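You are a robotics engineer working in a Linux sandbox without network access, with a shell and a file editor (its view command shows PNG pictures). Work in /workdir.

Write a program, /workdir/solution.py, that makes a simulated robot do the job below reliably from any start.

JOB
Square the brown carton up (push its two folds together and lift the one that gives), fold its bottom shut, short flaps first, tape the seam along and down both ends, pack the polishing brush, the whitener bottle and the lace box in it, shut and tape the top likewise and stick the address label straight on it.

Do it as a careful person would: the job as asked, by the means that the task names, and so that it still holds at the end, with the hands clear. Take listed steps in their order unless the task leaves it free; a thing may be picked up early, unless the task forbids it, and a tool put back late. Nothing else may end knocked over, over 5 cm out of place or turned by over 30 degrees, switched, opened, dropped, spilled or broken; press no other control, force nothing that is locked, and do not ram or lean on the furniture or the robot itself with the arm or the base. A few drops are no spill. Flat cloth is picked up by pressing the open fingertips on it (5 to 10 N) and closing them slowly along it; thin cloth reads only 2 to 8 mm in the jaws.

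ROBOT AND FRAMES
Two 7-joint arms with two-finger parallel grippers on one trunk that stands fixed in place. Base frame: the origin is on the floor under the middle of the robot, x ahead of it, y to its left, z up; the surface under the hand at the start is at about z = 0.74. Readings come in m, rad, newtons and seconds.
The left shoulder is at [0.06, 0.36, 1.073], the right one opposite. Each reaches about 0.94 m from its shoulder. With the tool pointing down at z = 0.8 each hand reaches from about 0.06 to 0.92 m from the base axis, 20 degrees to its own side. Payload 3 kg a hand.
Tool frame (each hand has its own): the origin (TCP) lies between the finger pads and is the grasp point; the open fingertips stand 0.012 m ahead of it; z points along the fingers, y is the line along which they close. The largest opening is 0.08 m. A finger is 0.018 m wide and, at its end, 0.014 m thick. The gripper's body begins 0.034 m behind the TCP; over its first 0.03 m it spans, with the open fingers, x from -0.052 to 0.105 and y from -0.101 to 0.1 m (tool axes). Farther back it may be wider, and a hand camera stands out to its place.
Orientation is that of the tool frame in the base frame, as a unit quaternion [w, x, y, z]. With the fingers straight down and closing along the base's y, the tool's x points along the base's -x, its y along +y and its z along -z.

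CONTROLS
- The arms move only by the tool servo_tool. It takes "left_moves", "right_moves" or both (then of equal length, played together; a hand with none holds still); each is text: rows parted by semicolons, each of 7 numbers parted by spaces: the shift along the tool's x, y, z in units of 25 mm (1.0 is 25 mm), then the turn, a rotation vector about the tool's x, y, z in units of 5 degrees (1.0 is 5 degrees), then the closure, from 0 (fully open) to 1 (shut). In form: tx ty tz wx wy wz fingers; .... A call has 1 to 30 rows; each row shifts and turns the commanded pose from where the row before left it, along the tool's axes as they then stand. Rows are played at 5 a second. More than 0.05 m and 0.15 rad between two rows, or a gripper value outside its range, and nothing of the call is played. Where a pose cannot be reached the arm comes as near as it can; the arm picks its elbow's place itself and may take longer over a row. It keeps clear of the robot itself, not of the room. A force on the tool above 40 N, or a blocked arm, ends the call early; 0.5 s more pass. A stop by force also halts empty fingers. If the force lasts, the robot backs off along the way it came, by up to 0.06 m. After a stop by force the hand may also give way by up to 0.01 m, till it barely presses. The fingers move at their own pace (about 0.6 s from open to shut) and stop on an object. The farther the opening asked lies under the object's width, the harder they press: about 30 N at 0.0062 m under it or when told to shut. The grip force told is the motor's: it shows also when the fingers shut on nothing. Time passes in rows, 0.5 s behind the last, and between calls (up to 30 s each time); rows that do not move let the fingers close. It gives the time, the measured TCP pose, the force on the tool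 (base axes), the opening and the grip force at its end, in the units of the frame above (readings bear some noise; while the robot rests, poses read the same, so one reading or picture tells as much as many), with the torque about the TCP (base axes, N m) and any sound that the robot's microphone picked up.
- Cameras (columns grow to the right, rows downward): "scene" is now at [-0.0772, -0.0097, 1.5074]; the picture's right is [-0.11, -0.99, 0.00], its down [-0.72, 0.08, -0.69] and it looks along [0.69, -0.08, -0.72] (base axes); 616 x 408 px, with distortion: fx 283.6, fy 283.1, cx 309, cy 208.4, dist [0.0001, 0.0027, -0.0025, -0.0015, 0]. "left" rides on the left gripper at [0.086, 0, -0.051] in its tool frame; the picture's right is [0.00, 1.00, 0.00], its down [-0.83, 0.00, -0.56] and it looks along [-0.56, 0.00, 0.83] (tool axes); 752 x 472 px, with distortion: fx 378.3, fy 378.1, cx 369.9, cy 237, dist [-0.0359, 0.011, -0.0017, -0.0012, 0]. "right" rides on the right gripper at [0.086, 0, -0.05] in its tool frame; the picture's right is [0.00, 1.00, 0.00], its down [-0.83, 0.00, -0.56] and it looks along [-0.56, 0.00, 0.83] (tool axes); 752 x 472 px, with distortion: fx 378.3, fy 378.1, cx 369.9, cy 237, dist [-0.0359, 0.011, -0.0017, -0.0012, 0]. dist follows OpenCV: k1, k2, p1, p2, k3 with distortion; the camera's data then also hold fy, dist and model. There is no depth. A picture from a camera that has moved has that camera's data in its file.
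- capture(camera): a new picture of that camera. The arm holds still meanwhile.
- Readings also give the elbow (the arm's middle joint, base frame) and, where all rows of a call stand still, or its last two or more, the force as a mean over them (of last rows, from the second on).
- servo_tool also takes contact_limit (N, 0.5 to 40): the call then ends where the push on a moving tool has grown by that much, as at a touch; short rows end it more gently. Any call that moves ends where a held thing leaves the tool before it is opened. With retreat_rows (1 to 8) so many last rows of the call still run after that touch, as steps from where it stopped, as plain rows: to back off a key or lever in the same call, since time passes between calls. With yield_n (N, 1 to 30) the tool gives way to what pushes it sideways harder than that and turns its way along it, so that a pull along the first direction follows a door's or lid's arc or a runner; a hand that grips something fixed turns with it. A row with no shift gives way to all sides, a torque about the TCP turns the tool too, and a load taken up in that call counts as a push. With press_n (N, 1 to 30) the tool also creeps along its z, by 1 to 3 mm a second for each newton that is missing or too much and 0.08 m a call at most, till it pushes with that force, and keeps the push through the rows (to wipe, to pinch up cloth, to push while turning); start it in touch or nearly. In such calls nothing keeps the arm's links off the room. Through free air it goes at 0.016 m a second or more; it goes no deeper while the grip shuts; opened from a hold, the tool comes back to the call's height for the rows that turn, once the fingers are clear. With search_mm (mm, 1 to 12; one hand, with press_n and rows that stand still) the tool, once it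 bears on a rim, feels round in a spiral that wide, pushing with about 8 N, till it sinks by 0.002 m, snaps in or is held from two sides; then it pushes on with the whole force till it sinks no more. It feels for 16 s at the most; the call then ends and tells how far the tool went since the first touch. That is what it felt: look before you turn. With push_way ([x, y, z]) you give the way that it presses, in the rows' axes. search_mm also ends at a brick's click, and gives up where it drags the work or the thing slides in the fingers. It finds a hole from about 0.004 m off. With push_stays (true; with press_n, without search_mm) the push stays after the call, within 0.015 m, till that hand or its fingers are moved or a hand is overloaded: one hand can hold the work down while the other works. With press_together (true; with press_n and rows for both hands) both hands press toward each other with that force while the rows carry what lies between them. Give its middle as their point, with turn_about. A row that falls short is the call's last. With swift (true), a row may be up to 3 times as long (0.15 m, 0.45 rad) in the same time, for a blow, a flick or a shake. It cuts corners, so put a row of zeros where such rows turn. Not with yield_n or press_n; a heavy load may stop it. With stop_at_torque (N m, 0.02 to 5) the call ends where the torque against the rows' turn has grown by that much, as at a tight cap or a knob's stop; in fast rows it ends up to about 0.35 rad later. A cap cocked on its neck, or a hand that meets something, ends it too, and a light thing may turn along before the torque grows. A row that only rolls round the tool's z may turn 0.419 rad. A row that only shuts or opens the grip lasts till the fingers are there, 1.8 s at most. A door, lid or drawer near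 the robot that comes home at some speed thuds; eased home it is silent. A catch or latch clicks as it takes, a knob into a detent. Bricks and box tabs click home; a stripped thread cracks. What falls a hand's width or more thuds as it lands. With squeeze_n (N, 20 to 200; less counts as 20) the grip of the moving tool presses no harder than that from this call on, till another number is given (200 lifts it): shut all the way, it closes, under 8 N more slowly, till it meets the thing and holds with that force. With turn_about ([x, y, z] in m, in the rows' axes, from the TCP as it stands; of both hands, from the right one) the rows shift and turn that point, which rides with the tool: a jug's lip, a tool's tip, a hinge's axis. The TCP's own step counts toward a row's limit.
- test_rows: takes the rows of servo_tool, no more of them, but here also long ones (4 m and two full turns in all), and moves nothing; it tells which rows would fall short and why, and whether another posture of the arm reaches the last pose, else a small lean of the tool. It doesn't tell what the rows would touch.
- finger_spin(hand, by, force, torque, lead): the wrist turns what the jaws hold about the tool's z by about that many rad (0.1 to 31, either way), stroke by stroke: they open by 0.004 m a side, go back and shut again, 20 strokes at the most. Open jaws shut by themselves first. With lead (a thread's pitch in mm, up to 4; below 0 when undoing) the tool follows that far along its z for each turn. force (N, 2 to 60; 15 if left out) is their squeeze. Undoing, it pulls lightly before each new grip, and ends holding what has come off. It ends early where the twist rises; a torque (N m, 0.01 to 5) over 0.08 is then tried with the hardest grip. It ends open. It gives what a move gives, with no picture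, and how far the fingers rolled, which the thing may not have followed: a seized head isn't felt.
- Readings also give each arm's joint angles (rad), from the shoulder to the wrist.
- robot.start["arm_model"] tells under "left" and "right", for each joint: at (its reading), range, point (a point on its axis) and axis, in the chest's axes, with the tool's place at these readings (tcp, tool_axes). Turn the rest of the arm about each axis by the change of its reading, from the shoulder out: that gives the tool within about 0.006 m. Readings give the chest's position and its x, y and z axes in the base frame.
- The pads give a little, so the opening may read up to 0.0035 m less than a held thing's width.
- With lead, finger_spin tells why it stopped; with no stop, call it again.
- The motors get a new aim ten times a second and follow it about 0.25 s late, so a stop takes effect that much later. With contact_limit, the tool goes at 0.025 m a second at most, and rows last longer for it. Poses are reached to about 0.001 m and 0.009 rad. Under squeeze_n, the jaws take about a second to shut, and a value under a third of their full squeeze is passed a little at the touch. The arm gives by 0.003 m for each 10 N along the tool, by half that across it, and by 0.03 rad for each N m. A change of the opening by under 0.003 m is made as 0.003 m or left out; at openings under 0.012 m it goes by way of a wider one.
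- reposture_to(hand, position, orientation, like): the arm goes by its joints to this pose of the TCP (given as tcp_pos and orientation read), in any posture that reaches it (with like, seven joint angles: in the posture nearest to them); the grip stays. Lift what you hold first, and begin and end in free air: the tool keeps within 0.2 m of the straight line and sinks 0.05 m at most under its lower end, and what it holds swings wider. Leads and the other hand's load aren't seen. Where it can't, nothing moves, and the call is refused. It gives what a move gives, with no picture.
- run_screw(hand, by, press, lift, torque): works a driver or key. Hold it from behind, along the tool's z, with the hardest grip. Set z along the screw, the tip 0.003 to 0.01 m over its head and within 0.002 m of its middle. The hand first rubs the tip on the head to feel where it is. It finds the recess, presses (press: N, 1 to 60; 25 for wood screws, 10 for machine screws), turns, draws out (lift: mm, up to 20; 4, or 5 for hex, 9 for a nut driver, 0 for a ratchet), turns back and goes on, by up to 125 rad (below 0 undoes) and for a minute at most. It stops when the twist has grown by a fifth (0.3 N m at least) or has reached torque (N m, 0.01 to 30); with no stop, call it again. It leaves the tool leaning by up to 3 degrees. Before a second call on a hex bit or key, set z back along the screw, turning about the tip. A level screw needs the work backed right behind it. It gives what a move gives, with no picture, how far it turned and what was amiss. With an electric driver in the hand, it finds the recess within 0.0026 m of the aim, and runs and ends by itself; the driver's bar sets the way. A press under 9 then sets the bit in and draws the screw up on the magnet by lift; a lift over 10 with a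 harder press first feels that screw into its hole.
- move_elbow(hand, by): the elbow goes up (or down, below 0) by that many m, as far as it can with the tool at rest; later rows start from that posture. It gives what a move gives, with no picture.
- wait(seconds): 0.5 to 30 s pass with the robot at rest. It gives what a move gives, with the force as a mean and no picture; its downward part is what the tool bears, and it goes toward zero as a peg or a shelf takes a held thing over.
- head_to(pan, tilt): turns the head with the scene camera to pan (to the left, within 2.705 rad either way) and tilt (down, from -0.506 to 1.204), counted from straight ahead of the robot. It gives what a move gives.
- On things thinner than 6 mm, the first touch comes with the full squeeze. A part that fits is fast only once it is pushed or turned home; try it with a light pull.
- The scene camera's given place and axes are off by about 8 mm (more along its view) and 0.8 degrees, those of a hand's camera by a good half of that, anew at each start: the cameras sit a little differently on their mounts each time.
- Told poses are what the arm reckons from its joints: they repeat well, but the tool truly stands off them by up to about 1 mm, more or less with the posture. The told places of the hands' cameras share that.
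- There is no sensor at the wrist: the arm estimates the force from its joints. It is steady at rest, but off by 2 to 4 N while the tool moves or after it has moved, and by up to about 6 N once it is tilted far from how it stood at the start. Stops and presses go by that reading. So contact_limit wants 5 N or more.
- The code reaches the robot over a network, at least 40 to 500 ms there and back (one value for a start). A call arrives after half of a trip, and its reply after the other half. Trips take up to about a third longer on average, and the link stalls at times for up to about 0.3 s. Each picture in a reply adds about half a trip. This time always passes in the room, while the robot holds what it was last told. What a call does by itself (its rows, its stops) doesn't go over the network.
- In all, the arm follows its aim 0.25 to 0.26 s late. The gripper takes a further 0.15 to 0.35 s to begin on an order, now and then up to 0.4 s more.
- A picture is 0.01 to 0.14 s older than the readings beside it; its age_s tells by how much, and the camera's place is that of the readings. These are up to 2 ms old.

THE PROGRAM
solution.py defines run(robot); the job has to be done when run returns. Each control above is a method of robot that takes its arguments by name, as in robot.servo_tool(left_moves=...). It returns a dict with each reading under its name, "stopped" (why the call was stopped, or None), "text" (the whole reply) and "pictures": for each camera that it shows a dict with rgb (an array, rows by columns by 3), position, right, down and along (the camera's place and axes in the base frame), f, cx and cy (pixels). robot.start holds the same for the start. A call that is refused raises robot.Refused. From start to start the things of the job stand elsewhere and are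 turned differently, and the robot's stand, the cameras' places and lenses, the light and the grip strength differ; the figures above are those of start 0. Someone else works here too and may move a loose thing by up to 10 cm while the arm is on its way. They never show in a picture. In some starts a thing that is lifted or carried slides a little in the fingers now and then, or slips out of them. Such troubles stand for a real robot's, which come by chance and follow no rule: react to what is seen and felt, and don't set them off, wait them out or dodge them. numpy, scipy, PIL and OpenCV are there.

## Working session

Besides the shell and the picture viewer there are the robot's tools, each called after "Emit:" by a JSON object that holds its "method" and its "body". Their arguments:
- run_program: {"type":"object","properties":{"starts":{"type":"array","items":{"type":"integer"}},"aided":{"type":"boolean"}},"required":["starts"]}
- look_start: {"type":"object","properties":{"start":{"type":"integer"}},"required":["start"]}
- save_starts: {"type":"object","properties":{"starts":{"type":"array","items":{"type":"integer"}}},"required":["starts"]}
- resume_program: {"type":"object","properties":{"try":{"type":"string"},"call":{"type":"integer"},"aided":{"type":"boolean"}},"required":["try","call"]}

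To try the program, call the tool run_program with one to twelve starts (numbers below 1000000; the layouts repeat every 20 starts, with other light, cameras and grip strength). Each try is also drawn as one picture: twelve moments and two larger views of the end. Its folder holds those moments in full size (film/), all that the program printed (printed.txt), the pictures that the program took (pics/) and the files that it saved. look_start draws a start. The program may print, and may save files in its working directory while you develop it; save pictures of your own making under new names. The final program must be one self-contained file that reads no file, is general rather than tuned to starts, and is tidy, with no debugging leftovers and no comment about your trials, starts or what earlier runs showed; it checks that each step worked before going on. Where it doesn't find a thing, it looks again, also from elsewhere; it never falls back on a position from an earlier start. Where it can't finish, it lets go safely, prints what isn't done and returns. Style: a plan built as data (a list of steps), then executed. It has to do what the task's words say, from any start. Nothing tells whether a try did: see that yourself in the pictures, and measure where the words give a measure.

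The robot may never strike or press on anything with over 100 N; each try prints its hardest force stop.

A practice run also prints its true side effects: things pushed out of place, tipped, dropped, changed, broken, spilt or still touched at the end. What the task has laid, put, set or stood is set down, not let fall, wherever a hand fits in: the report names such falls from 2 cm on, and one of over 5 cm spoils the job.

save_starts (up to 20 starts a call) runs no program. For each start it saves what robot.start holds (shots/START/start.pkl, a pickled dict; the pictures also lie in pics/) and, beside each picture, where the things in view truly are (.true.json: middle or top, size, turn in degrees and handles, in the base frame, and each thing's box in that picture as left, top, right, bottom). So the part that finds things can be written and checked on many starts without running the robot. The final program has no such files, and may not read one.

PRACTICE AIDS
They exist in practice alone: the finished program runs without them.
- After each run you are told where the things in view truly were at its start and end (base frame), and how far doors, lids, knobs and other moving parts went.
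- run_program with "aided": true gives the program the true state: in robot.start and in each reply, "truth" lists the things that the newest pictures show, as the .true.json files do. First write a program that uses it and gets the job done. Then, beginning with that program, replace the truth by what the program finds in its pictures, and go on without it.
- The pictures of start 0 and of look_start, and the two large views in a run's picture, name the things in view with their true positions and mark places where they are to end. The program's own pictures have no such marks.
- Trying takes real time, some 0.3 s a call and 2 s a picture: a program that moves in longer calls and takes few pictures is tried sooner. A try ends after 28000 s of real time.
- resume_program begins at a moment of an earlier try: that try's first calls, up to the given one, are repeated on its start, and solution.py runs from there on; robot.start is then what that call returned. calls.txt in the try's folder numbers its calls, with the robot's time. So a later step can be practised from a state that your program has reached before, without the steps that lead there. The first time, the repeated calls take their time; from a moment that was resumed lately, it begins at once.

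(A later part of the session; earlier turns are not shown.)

View /workdir/my/scenes0.png

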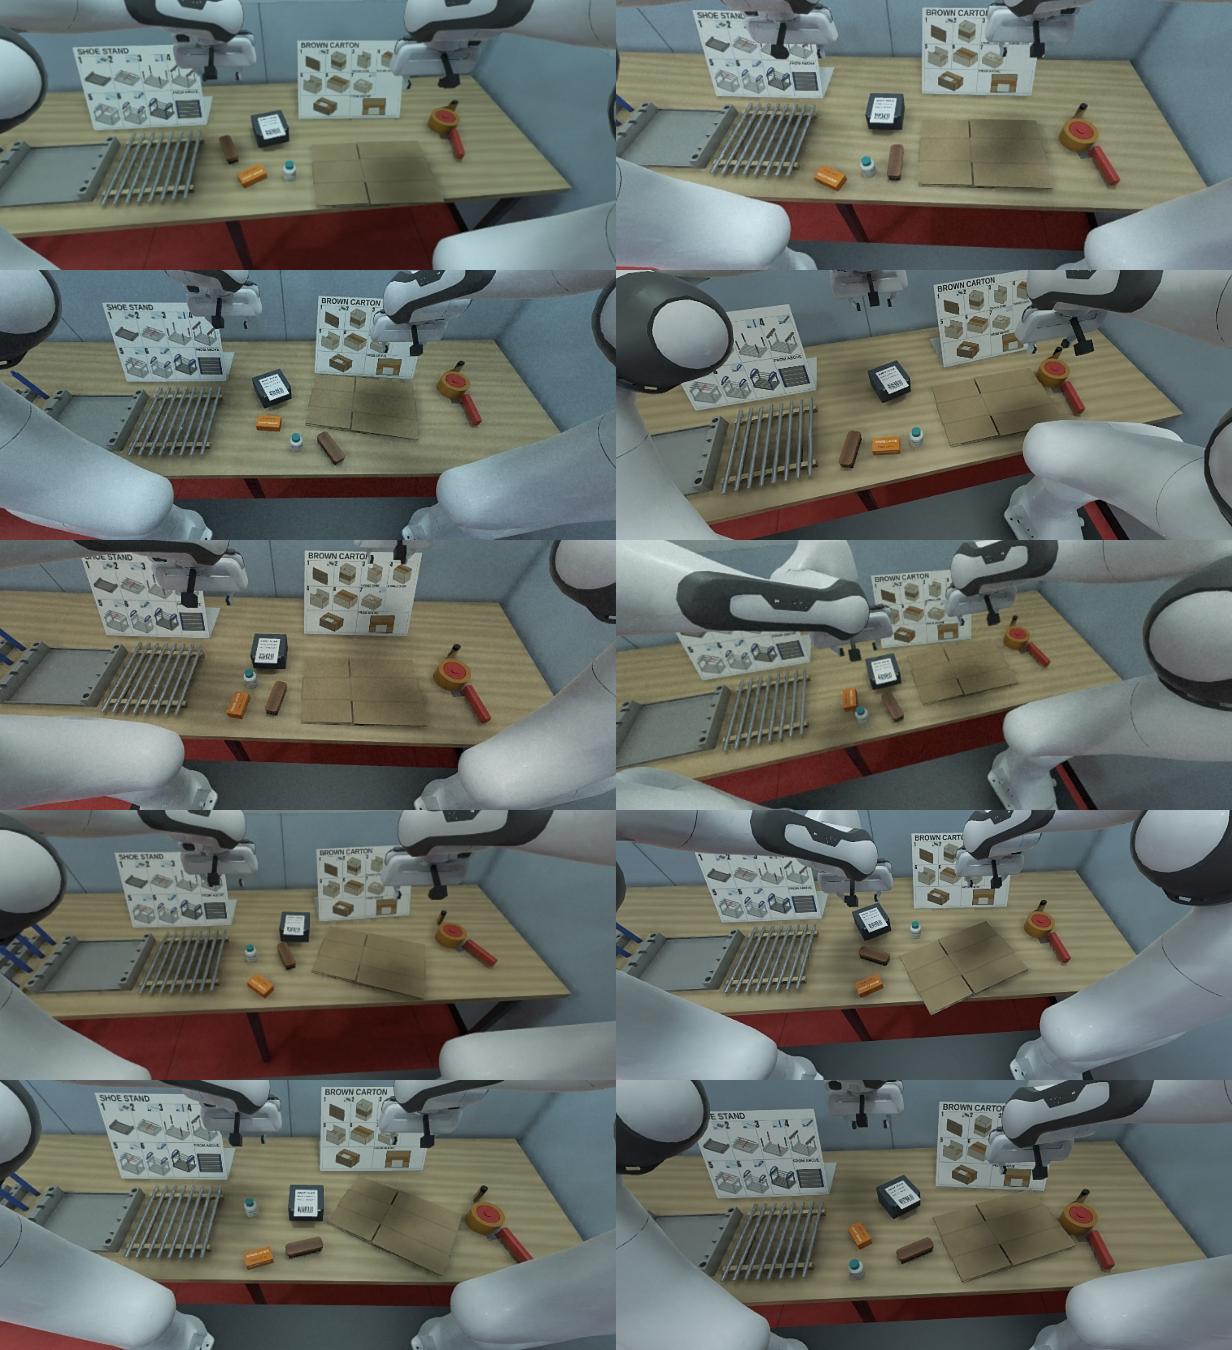

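View /workdir/my/scenes1.png

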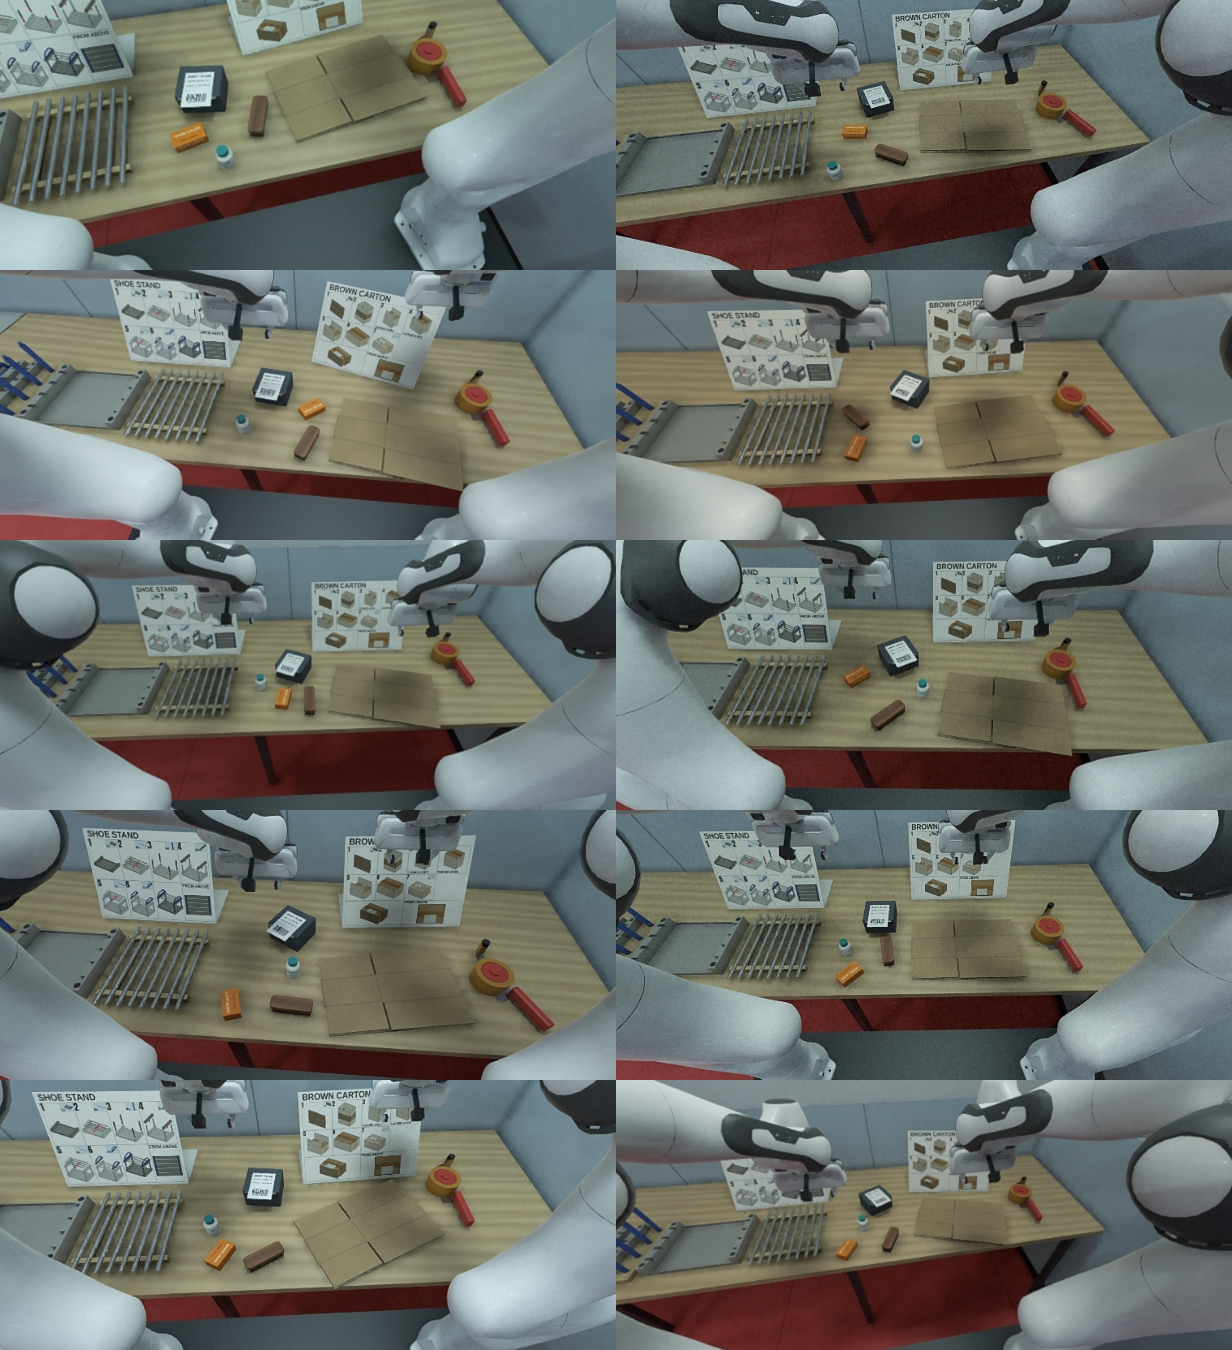

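```bash
python3 - <<'E'
import importlib.metadata as m
print(sorted((d.metadata['Name'],d.version) for d in m.distributions()))
E
which gcc g++ ffmpeg
```

```text
[('PyOpenGL', '3.1.10'), ('absl-py', '2.2.2'), ('etils', '1.12.0'), ('fsspec', '2024.12.0'), ('glfw', '2.10.0'), ('importlib_resources', '6.4.4'), ('mujoco', '3.10.0'), ('numpy', '2.3.5'), ('opencv-python-headless', '4.12.0.88'), ('pillow', '12.3.0'), ('scipy', '1.16.1'), ('typing_extensions', '4.15.0'), ('zipp', '3.21.0')]which: no gcc in (/usr/local/sbin:/usr/local/bin:/usr/sbin:/usr/bin:/sbin:/bin)
which: no g++ in (/usr/local/sbin:/usr/local/bin:/usr/sbin:/usr/bin:/sbin:/bin)
which: no ffmpeg in (/usr/local/sbin:/usr/local/bin:/usr/sbin:/usr/bin:/sbin:/bin)
```

```bash
mkdir -p /workdir/dev; cd /workdir; cat > dev/base0.py <<'E'
import numpy as np, json, math
from scipy.spatial.transform import Rotation as Rot
import cv2
def qR(q): return Rot.from_quat([q[1],q[2],q[3],q[0]]).as_matrix()
def Rq(R):
    x,y,z,w=Rot.from_matrix(R).as_quat(); return [w,x,y,z]
def Rz(d): return Rot.from_euler('z',d,degrees=True).as_matrix()
def Ry(d): return Rot.from_euler('y',d,degrees=True).as_matrix()
def Rx(d): return Rot.from_euler('x',d,degrees=True).as_matrix()
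DOWN=np.diag([-1.,1,-1])
V=lambda *a: np.array(a,float)
class B:
    def __init__(s,robot):
        s.r=robot; s.last=robot.start; s.g={h:max(0,min(1,1-s.last[h+'_finger_gap']/0.08)) for h in('left','right')}
    def pose(s,h): return np.array(s.last[h+'_tcp_pos']),qR(s.last[h+'_orientation'])
    def rows(s,p,R,path):
        out=[]
        for q,Q,g in path:
            d=R.T@(q-p)/0.025; w=Rot.from_matrix(R.T@Q).as_rotvec()/math.radians(5)
            out.append(' '.join('%.4f'%v for v in [*d,*w,g])); p,R=q,Q
        return ';'.join(out)
    def move(s,h,q,Q=None,g=None,step=0.04,astep=0.13,show=True,**kw):
        p,R=s.pose(h); q=np.array(q,float)
        if Q is None: Q=R
        if g is not None: s.g[h]=g
        w=Rot.from_matrix(R.T@Q).as_rotvec()
        n=max(1,math.ceil(np.linalg.norm(q-p)/step),math.ceil(np.linalg.norm(w)/astep))
        path=[(p+(q-p)*i/n,R@Rot.from_rotvec(w*i/n).as_matrix(),s.g[h]) for i in range(1,n+1)]
        for k in range(0,n,30):
            p,R=s.pose(h)
            s.last=s.r.servo_tool(**{h+'_moves':s.rows(p,R,path[k:k+30])},**kw)
            if s.last['stopped']: break
        p,R=s.pose(h)
        if show: print(h,'t',s.last['time_s'],'at',p.round(4),'err',(p-q).round(4),'ang',round(np.degrees(Rot.from_matrix(R.T@Q).magnitude()),1),'F',s.last[h+'_contact_force'],'gap',s.last[h+'_finger_gap'],s.last['stopped'],list(s.last.get('pictures',{})))
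        return s.last
    def look(s,h,target,dirv,dist,roll=0):
        # camera looks along dirv at target
        a=np.array(dirv,float); a/=np.linalg.norm(a)
        yaw=math.degrees(math.atan2(a[1],a[0])) if np.hypot(a[0],a[1])>1e-6 else roll
        el=math.degrees(math.acos(-a[2]))
        R=Rz(yaw)@Ry(-(el-34))@DOWN
        c=np.array(target)-a*dist
        s.move(h,c-R@V(0.086,0,-0.051),R)
        return s.r.capture(camera=h)
E
cat dev/base0.py - > solution.py <<'E'
def run(robot):
    b=B(robot)
    print(robot.start.keys())
    r=b.move('left',[0.45,0.35,1.1]); print(r['text']); print(r.keys())
    r=b.look('right',[0.80,-0.15,0.88],[1,0,-0.6],0.33); print(r['text']); print(r.keys()); print(r.get('truth'))
    b.look('right',[0.80,-0.05,0.93],[1,0,-0.6],0.19)
    b.look('right',[0.80,-0.25,0.93],[1,0,-0.6],0.19)
    b.look('right',[0.78,-0.05,0.83],[1,0,-0.6],0.19)
    b.look('right',[0.78,-0.25,0.83],[1,0,-0.6],0.19)
    b.move('right',[0.45,-0.4,1.05],DOWN)
    r=b.look('right',[0.45,-0.52,0.77],[0.01,0,-1],0.33); print(r.get('truth'))
    b.look('right',[0.55,-0.52,0.77],[0.01,0,-1],0.2)
    b.look('right',[0.55,-0.52,0.77],[0.01,-1,-1],0.2)
    b.look('right',[0.55,-0.52,0.77],[0.01,1,-1],0.2)
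    b.move('right',[0.45,-0.4,1.05],DOWN)
    r=b.look('right',[0.43,-0.15,0.74],[0.01,0,-1],0.40); print(r.get('truth'))
    b.move('right',[0.45,-0.4,1.05],DOWN)
    r=b.look('left',[0.55,0.18,0.8],[0.01,0,-1],0.22); print(r.get('truth'))
    b.look('left',[0.55,0.18,0.8],[1,0,-0.8],0.22)
    b.look('left',[0.55,0.18,0.8],[0,-1,-0.8],0.22)
    b.look('left',[0.38,0.2,0.76],[0.01,0,-1],0.25)
    robot.capture(camera='scene')
E
```

```text
(no output)
```

Emit:
{"method": "run_program", "body": {"starts": [4], "aided": true}}

```text
start 4: the program ran to its end; ended at 57 s after 33 calls; force stops 0; side effects: none; picture: runs/002_start4/film.png
truly, at the start (base frame, m): brown carton middle [0.43, -0.065, 0.742], turned -90.0 degrees; polishing brush middle [0.375, 0.137, 0.759], turned 168.0 degrees; brown carton inside top [0.385, -0.065, 0.828], turned -90.0 degrees; whitener bottle middle [0.444, 0.233, 0.775], turned 16.0 degrees; lace box middle [0.348, 0.26, 0.755], turned -9.0 degrees; address label middle [0.54, 0.18, 0.815], turned -90.0 degrees; leaflet middle [0.799, -0.15, 0.873], turned -90.0 degrees; label feeder middle [0.566, 0.18, 0.777], turned -90.0 degrees; steel rod middle [0.455, 0.452, 0.762], turned 0.0 degrees; brown carton back top flap middle [0.524, -0.235, 0.752], turned to 0.0 degrees (shut 90.0, open 0.0); steel rod middle [0.455, 0.486, 0.762], turned 0.0 degrees; brown carton front top flap middle [0.524, -0.065, 0.742], turned to 0.0 degrees (shut 90.0, open 0.0); brown carton left top flap middle [0.52, -0.03, 0.749], turned to 0.0 degrees (shut 90.0, open 0.0); steel rod middle [0.455, 0.52, 0.762], turned 0.0 degrees; brown carton back wall middle [0.43, -0.235, 0.752], turned to 178.0 degrees (shut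 90.0, open 0.0); steel rod middle [0.455, 0.554, 0.762], turned 0.0 degrees
truly, at the end (base frame, m): brown carton middle [0.43, -0.065, 0.742], turned -90.0 degrees; polishing brush middle [0.375, 0.137, 0.759], turned 168.0 degrees; brown carton inside top [0.385, -0.065, 0.828], turned -90.0 degrees; whitener bottle middle [0.444, 0.233, 0.775], turned 16.0 degrees; lace box middle [0.348, 0.26, 0.755], turned -9.0 degrees; address label middle [0.54, 0.18, 0.815], turned -90.0 degrees; label feeder middle [0.566, 0.18, 0.777], turned -90.0 degrees; brown carton left wall middle [0.43, -0.03, 0.749], turned to 2.0 degrees (shut 90.0, open 0.0); red tape gun middle [0.454, -0.486, 0.769], turned 10.0 degrees; brown carton left bottom flap middle [0.34, -0.03, 0.749], turned to 0.0 degrees (shut 90.0, open 0.0); steel rod middle [0.455, 0.452, 0.762], turned 0.0 degrees; brown carton left top flap middle [0.52, -0.03, 0.749], turned to 0.0 degrees (shut 90.0, open 0.0); steel rod middle [0.455, 0.486, 0.762], turned 0.0 degrees; brown carton front bottom flap middle [0.336, -0.065, 0.742], turned to 0.0 degrees (shut 90.0, open 0.0); brown carton right wall middle [0.43, -0.27, 0.745], turned to 2.0 degrees (shut 90.0, open 0.0); brown carton front top flap middle [0.524, -0.065, 0.742], turned to 0.0 degrees (shut 90.0, open 0.0)
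truly, parts that move: brown carton back top flap turns from 90 (shut) to 0 (open) degrees: 0 at the start, 0 to 0 on the way, 0 at the end; brown carton front top flap turns from 90 (shut) to 0 (open) degrees: 0 at the start, 0 to 0 on the way, 0 at the end; brown carton left top flap turns from 90 (shut) to 0 (open) degrees: 0 at the start, 0 to 0 on the way, 0 at the end; brown carton back wall turns from 90 (shut) to 0 (open) degrees: 178 at the start, 178 to 178 on the way, 178 at the end; brown carton left wall turns from 90 (shut) to 0 (open) degrees: 2 at the start, 2 to 2 on the way, 2 at the end; brown carton back bottom flap turns from 90 (shut) to 0 (open) degrees: 0 at the start, 0 to 0 on the way, 0 at the end; brown carton right top flap turns from 90 (shut) to 0 (open) degrees: -0 at the start, -0 to -0 on the way, -0 at the end; brown carton right wall turns from 90 (shut) to 0 (open) degrees: 2 at the start, 2 to 2 on the way, 2 at the end
0.811]}, {'name': 'lace box', 'centre': [0.348, 0.26, 0.755], 'size': [0.085, 0.048, 0.03], 'yaw': -9.0, 'tilt': 0, 'foot_top_z': [0.74, 0.77]}, {'name': 'address label', 'centre': [0.54, 0.18, 0.815], 'size': [0.076, 0.114, 0.0], 'yaw': -90.0, 'tilt': 0, 'foot_top_z': [0.814, 0.816]}, {'name': 'label feeder', 'centre': [0.566, 0.18, 0.777], 'size': [0.12, 0.118, 0.075], 'yaw': -90.0, 'tilt': 0, 'foot_top_z': [0.74, 0.815]}, {'name': 'brown carton left top flap', 'centre': [0.52, -0.03, 0.749], 'handles': [[0.555, -0.03, 0.749]], 'moves': 'turns', 'axis': [0.0, 1.0, -0.03], 'pivot': [0.477, -0.03, 0.749], 'now': 0.0, 'shut_open': [90.0, 0.0]}, {'name': 'red tape gun', 'centre': [0.454, -0.486, 0.769], 'size': [0.307, 0.125, 0.058], 'yaw': 10.0, 'tilt': 0, 'foot_top_z': [0.74, 0.798], 'handles': [[0.365, -0.519, 0.769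]]}, {'name': 'brown carton front top flap', 'centre': [0.524, -0.065, 0.742], 'handles': [[0.559, -0.065, 0.742]], 'moves': 'turns', 'axis': [0.0, -1.0, 0.0], 'pivot': [0.481, -0.065, 0.742], 'now': 0.0, 'shut_open': [90.0, 0.0]}, {'name': 'brown carton left wall', 'centre': [0.43, -0.03, 0.749], 'moves': 'turns', 'axis': [-1.0, 0.0, 0.0], 'pivot': [0.43, -0.115, 0.75], 'now': 2.0, 'shut_open': [90.0, 0.0]}, {'name': 'brown carton back wall', 'centre': [0.43, -0.235, 0.752], 'moves': 'turns', 'axis': [-1.0, 0.0, 0.0], 'pivot': [0.43, -0.355, 0.75], 'now': 178.0, 'shut_open': [90.0, 0.0]}, {'name': 'steel rod', 'centre': [0.455, 0.452, 0.762], 'size': [0.308, 0.012, 0.012], 'yaw': 0.0, 'tilt': 11, 'foot_top_z': [0.755, 0.769]}, {'name': 'brown carton back top flap', 'centre': [0.524, -0.235, 0.752], 'handles': [[0.559, -0.235, 0.752]], 'moves': 'turns', 'axis': [0.0, 1.0, 0.0], 'pivot': [0.481, -0.235, 0.752], 'now': 0.0, 'shut_open': [90.0, 0.0]}, {'name': 'brown carton back bottom flap', 'centre': [0.336, -0.235, 0.752], 'handles': [[0.301, -0.274, 0.752]], 'moves': 'turns', 'axis': [0.0, -1.0, 0.0], 'pivot': [0.379, -0.235, 0.752], 'now': 0.0, 'shut_open': [90.0, 0.0]}, {'name': 'steel rod', 'centre': [0.455, 0.486, 0.762], 'size': [0.308, 0.012, 0.012], 'yaw': 0.0, 'tilt': 11, 'foot_top_z': [0.755, 0.769]}]
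left t 47.9 at [0.4747 0.1796 0.9147] err [-0.0008 -0.0004  0.0003] ang 0.2 F [0.4, -0.1, 0.9] gap 0.0799 None []
left t 52.0 at [0.5502 0.2546 0.9142] err [ 0.0002  0.0001 -0.0002] ang 0.4 F [0.5, -1.6, 1.1] gap 0.0799 None []
left t 56.1 at [0.4214 0.2    0.9205] err [0.0002 0.     0.0005] ang 0.3 F [1.8, -2.3, 1.6] gap 0.0799 None []
```

```bash
cd /workdir/runs/002_start4; ls . pics film; cut -c1-400 printed.txt; cat calls.txt | cut -c1-200 | head -10
```

```text
.:
calls.txt
film
film.png
pics
printed.txt
solution.py

film:
00_0s.png
01_5s.png
02_10s.png
03_17s.png
04_22s.png
05_34s.png
06_34s.png
07_40s.png
08_45s.png
09_52s.png
10_57s.png
11_57s.png

pics:
000_left.json
000_left.png
000_right.json
000_right.png
000_scene.json
000_scene.png
003_right.json
003_right.png
006_right.json
006_right.png
008_right.json
008_right.png
011_right.json
011_right.png
013_right.json
013_right.png
017_right.json
017_right.png
020_right.json
020_right.png
022_right.json
022_right.png
025_right.json
025_right.png
029_right.json
029_right.png
033_left.json
033_left.png
035_left.json
035_left.png
038_left.json
038_left.png
040_left.json
040_left.png
041_scene.json
041_scene.png
dict_keys(['stopped', 'text', 'time_s', 'left_tcp_pos', 'left_orientation', 'left_contact_force', 'left_torque', 'left_finger_gap', 'left_grasp_force', 'left_joint angles', 'left_elbow', 'right_tcp_pos', 'right_orientation', 'right_contact_force', 'right_torque', 'right_finger_gap', 'right_grasp_force', 'right_joint angles', 'right_elbow', 'chest position', 'chest axes', 'head pan, tilt', 'truth',
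left t 1.1 at [0.4503 0.3501 1.1002] err [0.0003 0.0001 0.0002] ang 0.1 F [-0.4, -0.9, 1.5] gap 0.0799 None []
time_s: 1.1
left_tcp_pos: [0.4503, 0.3501, 1.1002]
left_orientation: [0.001, 0.001, 1.0, -0.001]
left_contact_force: [-0.4, -0.9, 1.5]
left_torque: [-0.03, -0.25, -0.04]
left_finger_gap: 0.0799
left_grasp_force: 0.0
left_joint angles: [0.021, -0.51, 0.002, 2.503, 0.003, 1.147, 0.019]
left_elbow: [-0.0221, 0.362, 1.389]
right_tcp_pos: [0.631, -0.183, 1.1016]
right_orientation: [0.0, 0.0, 1.0, 0.0]
right_contact_force: [0.7, 0.4, 0.2]
right_torque: [-0.03, 0.12, 0.0]
right_finger_gap: 0.0799
right_grasp_force: 0.1
right_joint angles: [0.211, 0.129, 0.094, 1.824, -0.012, 1.187, 0.309]
right_elbow: [0.1778, -0.3269, 1.3759]
left joints allow a turn about the tool's z of: [4.712, -2.967]
chest position: [0.0002, -0.0002, 1.0729]
chest axes: [[1.0, 0.0, -0.0001], [0.0, 1.0, 0.0002], [0.0001, -0.0002, 1.0]]
head pan, tilt: [0.028, 0.956]
dict_keys(['stopped', 'text', 'time_s', 'left_tcp_pos', 'left_orientation', 'left_contact_force', 'left_torque', 'left_finger_gap', 'left_grasp_force', 'left_joint angles', 'left_elbow', 'right_tcp_pos', 'right_orientation', 'right_contact_force', 'right_torque', 'right_finger_gap', 'right_grasp_force', 'right_joint angles', 'right_elbow', "left joints allow a turn about the tool's z of", 'chest p
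right t 2.9 at [ 0.616  -0.1499  1.0397] err [-0.0005  0.0001 -0.0003] ang 0.1 F [0.0, -1.4, -1.3] gap 0.0799 None []
taken
dict_keys(['stopped', 'text', 'taken', 'truth', 'pictures'])
[{'name': 'brown carton', 'centre': [0.43, -0.065, 0.742], 'size': [0.24, 0.101, 0.004], 'yaw': -90.0, 'tilt': 0, 'foot_top_z': [0.74, 0.743]}, {'name': 'polishing brush', 'centre': [0.375, 0.137, 0.759], 'size': [0.12, 0.042, 0.038], 'yaw': 168.0, 'tilt': 0, 'foot_top_z': [0.74, 0.778]}, {'name': 'brown carton inside', 'top': [0.385, -0.065, 0.828], 'size': [0.228, 0.158], 'yaw': -90.0}, {'name':
right t 5.1 at [ 0.7365 -0.0501  1.0181] err [-0.0001 -0.0001  0.0002] ang 0.2 F [-0.1, 0.3, 0.9] gap 0.0799 None []
right t 7.5 at [ 0.736  -0.2502  1.018 ] err [-0.0006 -0.0002  0.0001] ang 0.2 F [1.9, 0.0, -0.8] gap 0.0799 None []
right t 10.1 at [ 0.7175 -0.0498  0.9176] err [ 0.0009  0.0002 -0.0003] ang 0.3 F [-0.2, -0.7, 0.3] gap 0.0799 None []
right t 13.5 at [ 0.7169 -0.2489  0.9167] err [ 0.0003  0.0011 -0.0012] ang 0.5 F [-0.8, -0.8, -0.5] gap 0.0799 None []
right t 17.4 at [ 0.4508 -0.4013  1.0503] err [ 0.0008 -0.0013  0.0003] ang 0.3 F [0.4, -0.2, -0.8] gap 0.0799 None []
right t 19.3 at [ 0.4897 -0.5197  1.01  ] err [-0.0007  0.0003 -0.    ] ang 0.4 F [0.2, 1.7, 0.5] gap 0.0799 None []
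[{'name': 'brown carton', 'centre': [0.43, -0.065, 0.742], 'size': [0.24, 0.101, 0.004], 'yaw': -90.0, 'tilt': 0, 'foot_top_z': [0.74, 0.743]}, {'name': 'polishing brush', 'centre': [0.375, 0.137, 0.759], 'size': [0.12, 0.042, 0.038], 'yaw': 168.0, 'tilt': 0, 'foot_top_z': [0.74, 0.778]}, {'name': 'brown carton inside', 'top': [0.385, -0.065, 0.828], 'size': [0.228, 0.158], 'yaw': -90.0}, {'name':
right t 22.5 at [ 0.5919 -0.521   0.8811] err [ 0.0002 -0.001   0.001 ] ang 0.2 F [1.4, 1.4, -0.3] gap 0.0799 None []
right t 26.6 at [ 0.5485 -0.4725  0.8777] err [-0.001   0.0002 -0.0001] ang 0.6 F [0.1, -0.7, 0.2] gap 0.0799 None []
right t 33.6 at [ 0.5498 -0.5669  0.8773] err [ 0.0003  0.0004 -0.0005] ang 0.3 F [-1.1, 1.1, 0.2] gap 0.0799 None []
right t 37.6 at [ 0.4514 -0.3995  1.0491] err [ 0.0014  0.0005 -0.0009] ang 0.1 F [0.3, 0.4, 0.2] gap 0.0799 None []
right t 40.0 at [ 0.4697 -0.1505  1.0506] err [ 0.     -0.0005  0.0006] ang 0.4 F [0.8, 1.0, -1.4] gap 0.0799 None []
[{'name': 'brown carton', 'centre': [0.43, -0.065, 0.742], 'size': [0.24, 0.101, 0.004], 'yaw': -90.0, 'tilt': 0, 'foot_top_z': [0.74, 0.743]}, {'name': 'polishing brush', 'centre': [0.375, 0.137, 0.759], 'size': [0.12, 0.042, 0.038], 'yaw': 168.0, 'tilt': 0, 'foot_top_z': [0.74, 0.778]}, {'name': 'brown carton inside', 'top': [0.385, -0.065, 0.828], 'size': [0.228, 0.158], 'yaw': -90.0}, {'name':
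right t 42.9 at [ 0.45   -0.3998  1.049 ] err [ 0.      0.0002 -0.001 ] ang 0.4 F [0.0, 1.1, -0.7] gap 0.0799 None []
left t 45.1 at [0.5922 0.1804 0.9303] err [0.0007 0.0004 0.0003] ang 0.1 F [0.4, -0.6, 1.6] gap 0.0799 None []
[{'name': 'brown carton', 'centre': [0.43, -0.065, 0.742], 'size': [0.24, 0.101, 0.004], 'yaw': -90.0, 'tilt': 0, 'foot_top_z': [0.74, 0.743]}, {'name': 'polishing brush', 'centre': [0.375, 0.137, 0.759], 'size': [0.12, 0.042, 0.038], 'yaw': 168.0, 'tilt': 0, 'foot_top_z': [0.74, 0.778]}, {'name': 'brown carton inside', 'top': [0.385, -0.065, 0.828], 'size': [0.228, 0.158], 'yaw': -90.0}, {'name':
left t 47.9 at [0.4747 0.1796 0.9147] err [-0.0008 -0.0004  0.0003] ang 0.2 F [0.4, -0.1, 0.9] gap 0.0799 None []
left t 52.0 at [0.5502 0.2546 0.9142] err [ 0.0002  0.0001 -0.0002] ang 0.4 F [0.5, -1.6, 1.1] gap 0.0799 None []
left t 56.1 at [0.4214 0.2    0.9205] err [0.0002 0.     0.0005] ang 0.3 F [1.8, -2.3, 1.6] gap 0.0799 None []
1 1.1 s servo_tool
2 2.9 s servo_tool
3 3.2 s capture
4 5.1 s servo_tool
5 5.4 s capture
6 7.5 s servo_tool
7 7.8 s capture
8 10.1 s servo_tool
9 10.5 s capture
10 13.5 s servo_tool
```

```bash
cd /workdir; cat > dev/mont.py <<'E'
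import sys
from PIL import Image, ImageDraw
# usage: mont.py out cols scale rot files...
out,cols,scale,rot=sys.argv[1],int(sys.argv[2]),float(sys.argv[3]),int(sys.argv[4])
fs=sys.argv[5:]
ims=[]
for f in fs:
    im=Image.open(f).convert('RGB')
    if rot and 'scene' not in f and 'film' not in f: im=im.rotate(rot)
    im=im.resize((int(im.width*scale),int(im.height*scale)),Image.LANCZOS)
    ImageDraw.Draw(im).text((4,4),'/'.join(f.split('/')[-1:]),fill=(255,255,0))
    ims.append(im)
w=max(i.width for i in ims);h=max(i.height for i in ims)
W=Image.new('RGB',(w*cols,h*((len(ims)+cols-1)//cols)))
for k,im in enumerate(ims): W.paste(im,((k%cols)*w,(k//cols)*h))
W.save(out)
E
P=runs/002_start4/pics; python3 dev/mont.py my/m.png 2 1 180 $P/006_right.png $P/008_right.png $P/011_right.png $P/013_right.png; python3 dev/mont.py my/m2.png 2 1 180 $P/017_right.png $P/020_right.png $P/022_right.png $P/025_right.png;  python3 dev/mont.py my/m3.png 2 1 180 $P/029_right.png $P/033_left.png $P/035_left.png $P/038_left.png $P/040_left.png $P/003_right.png
```

```text
(no output)
```

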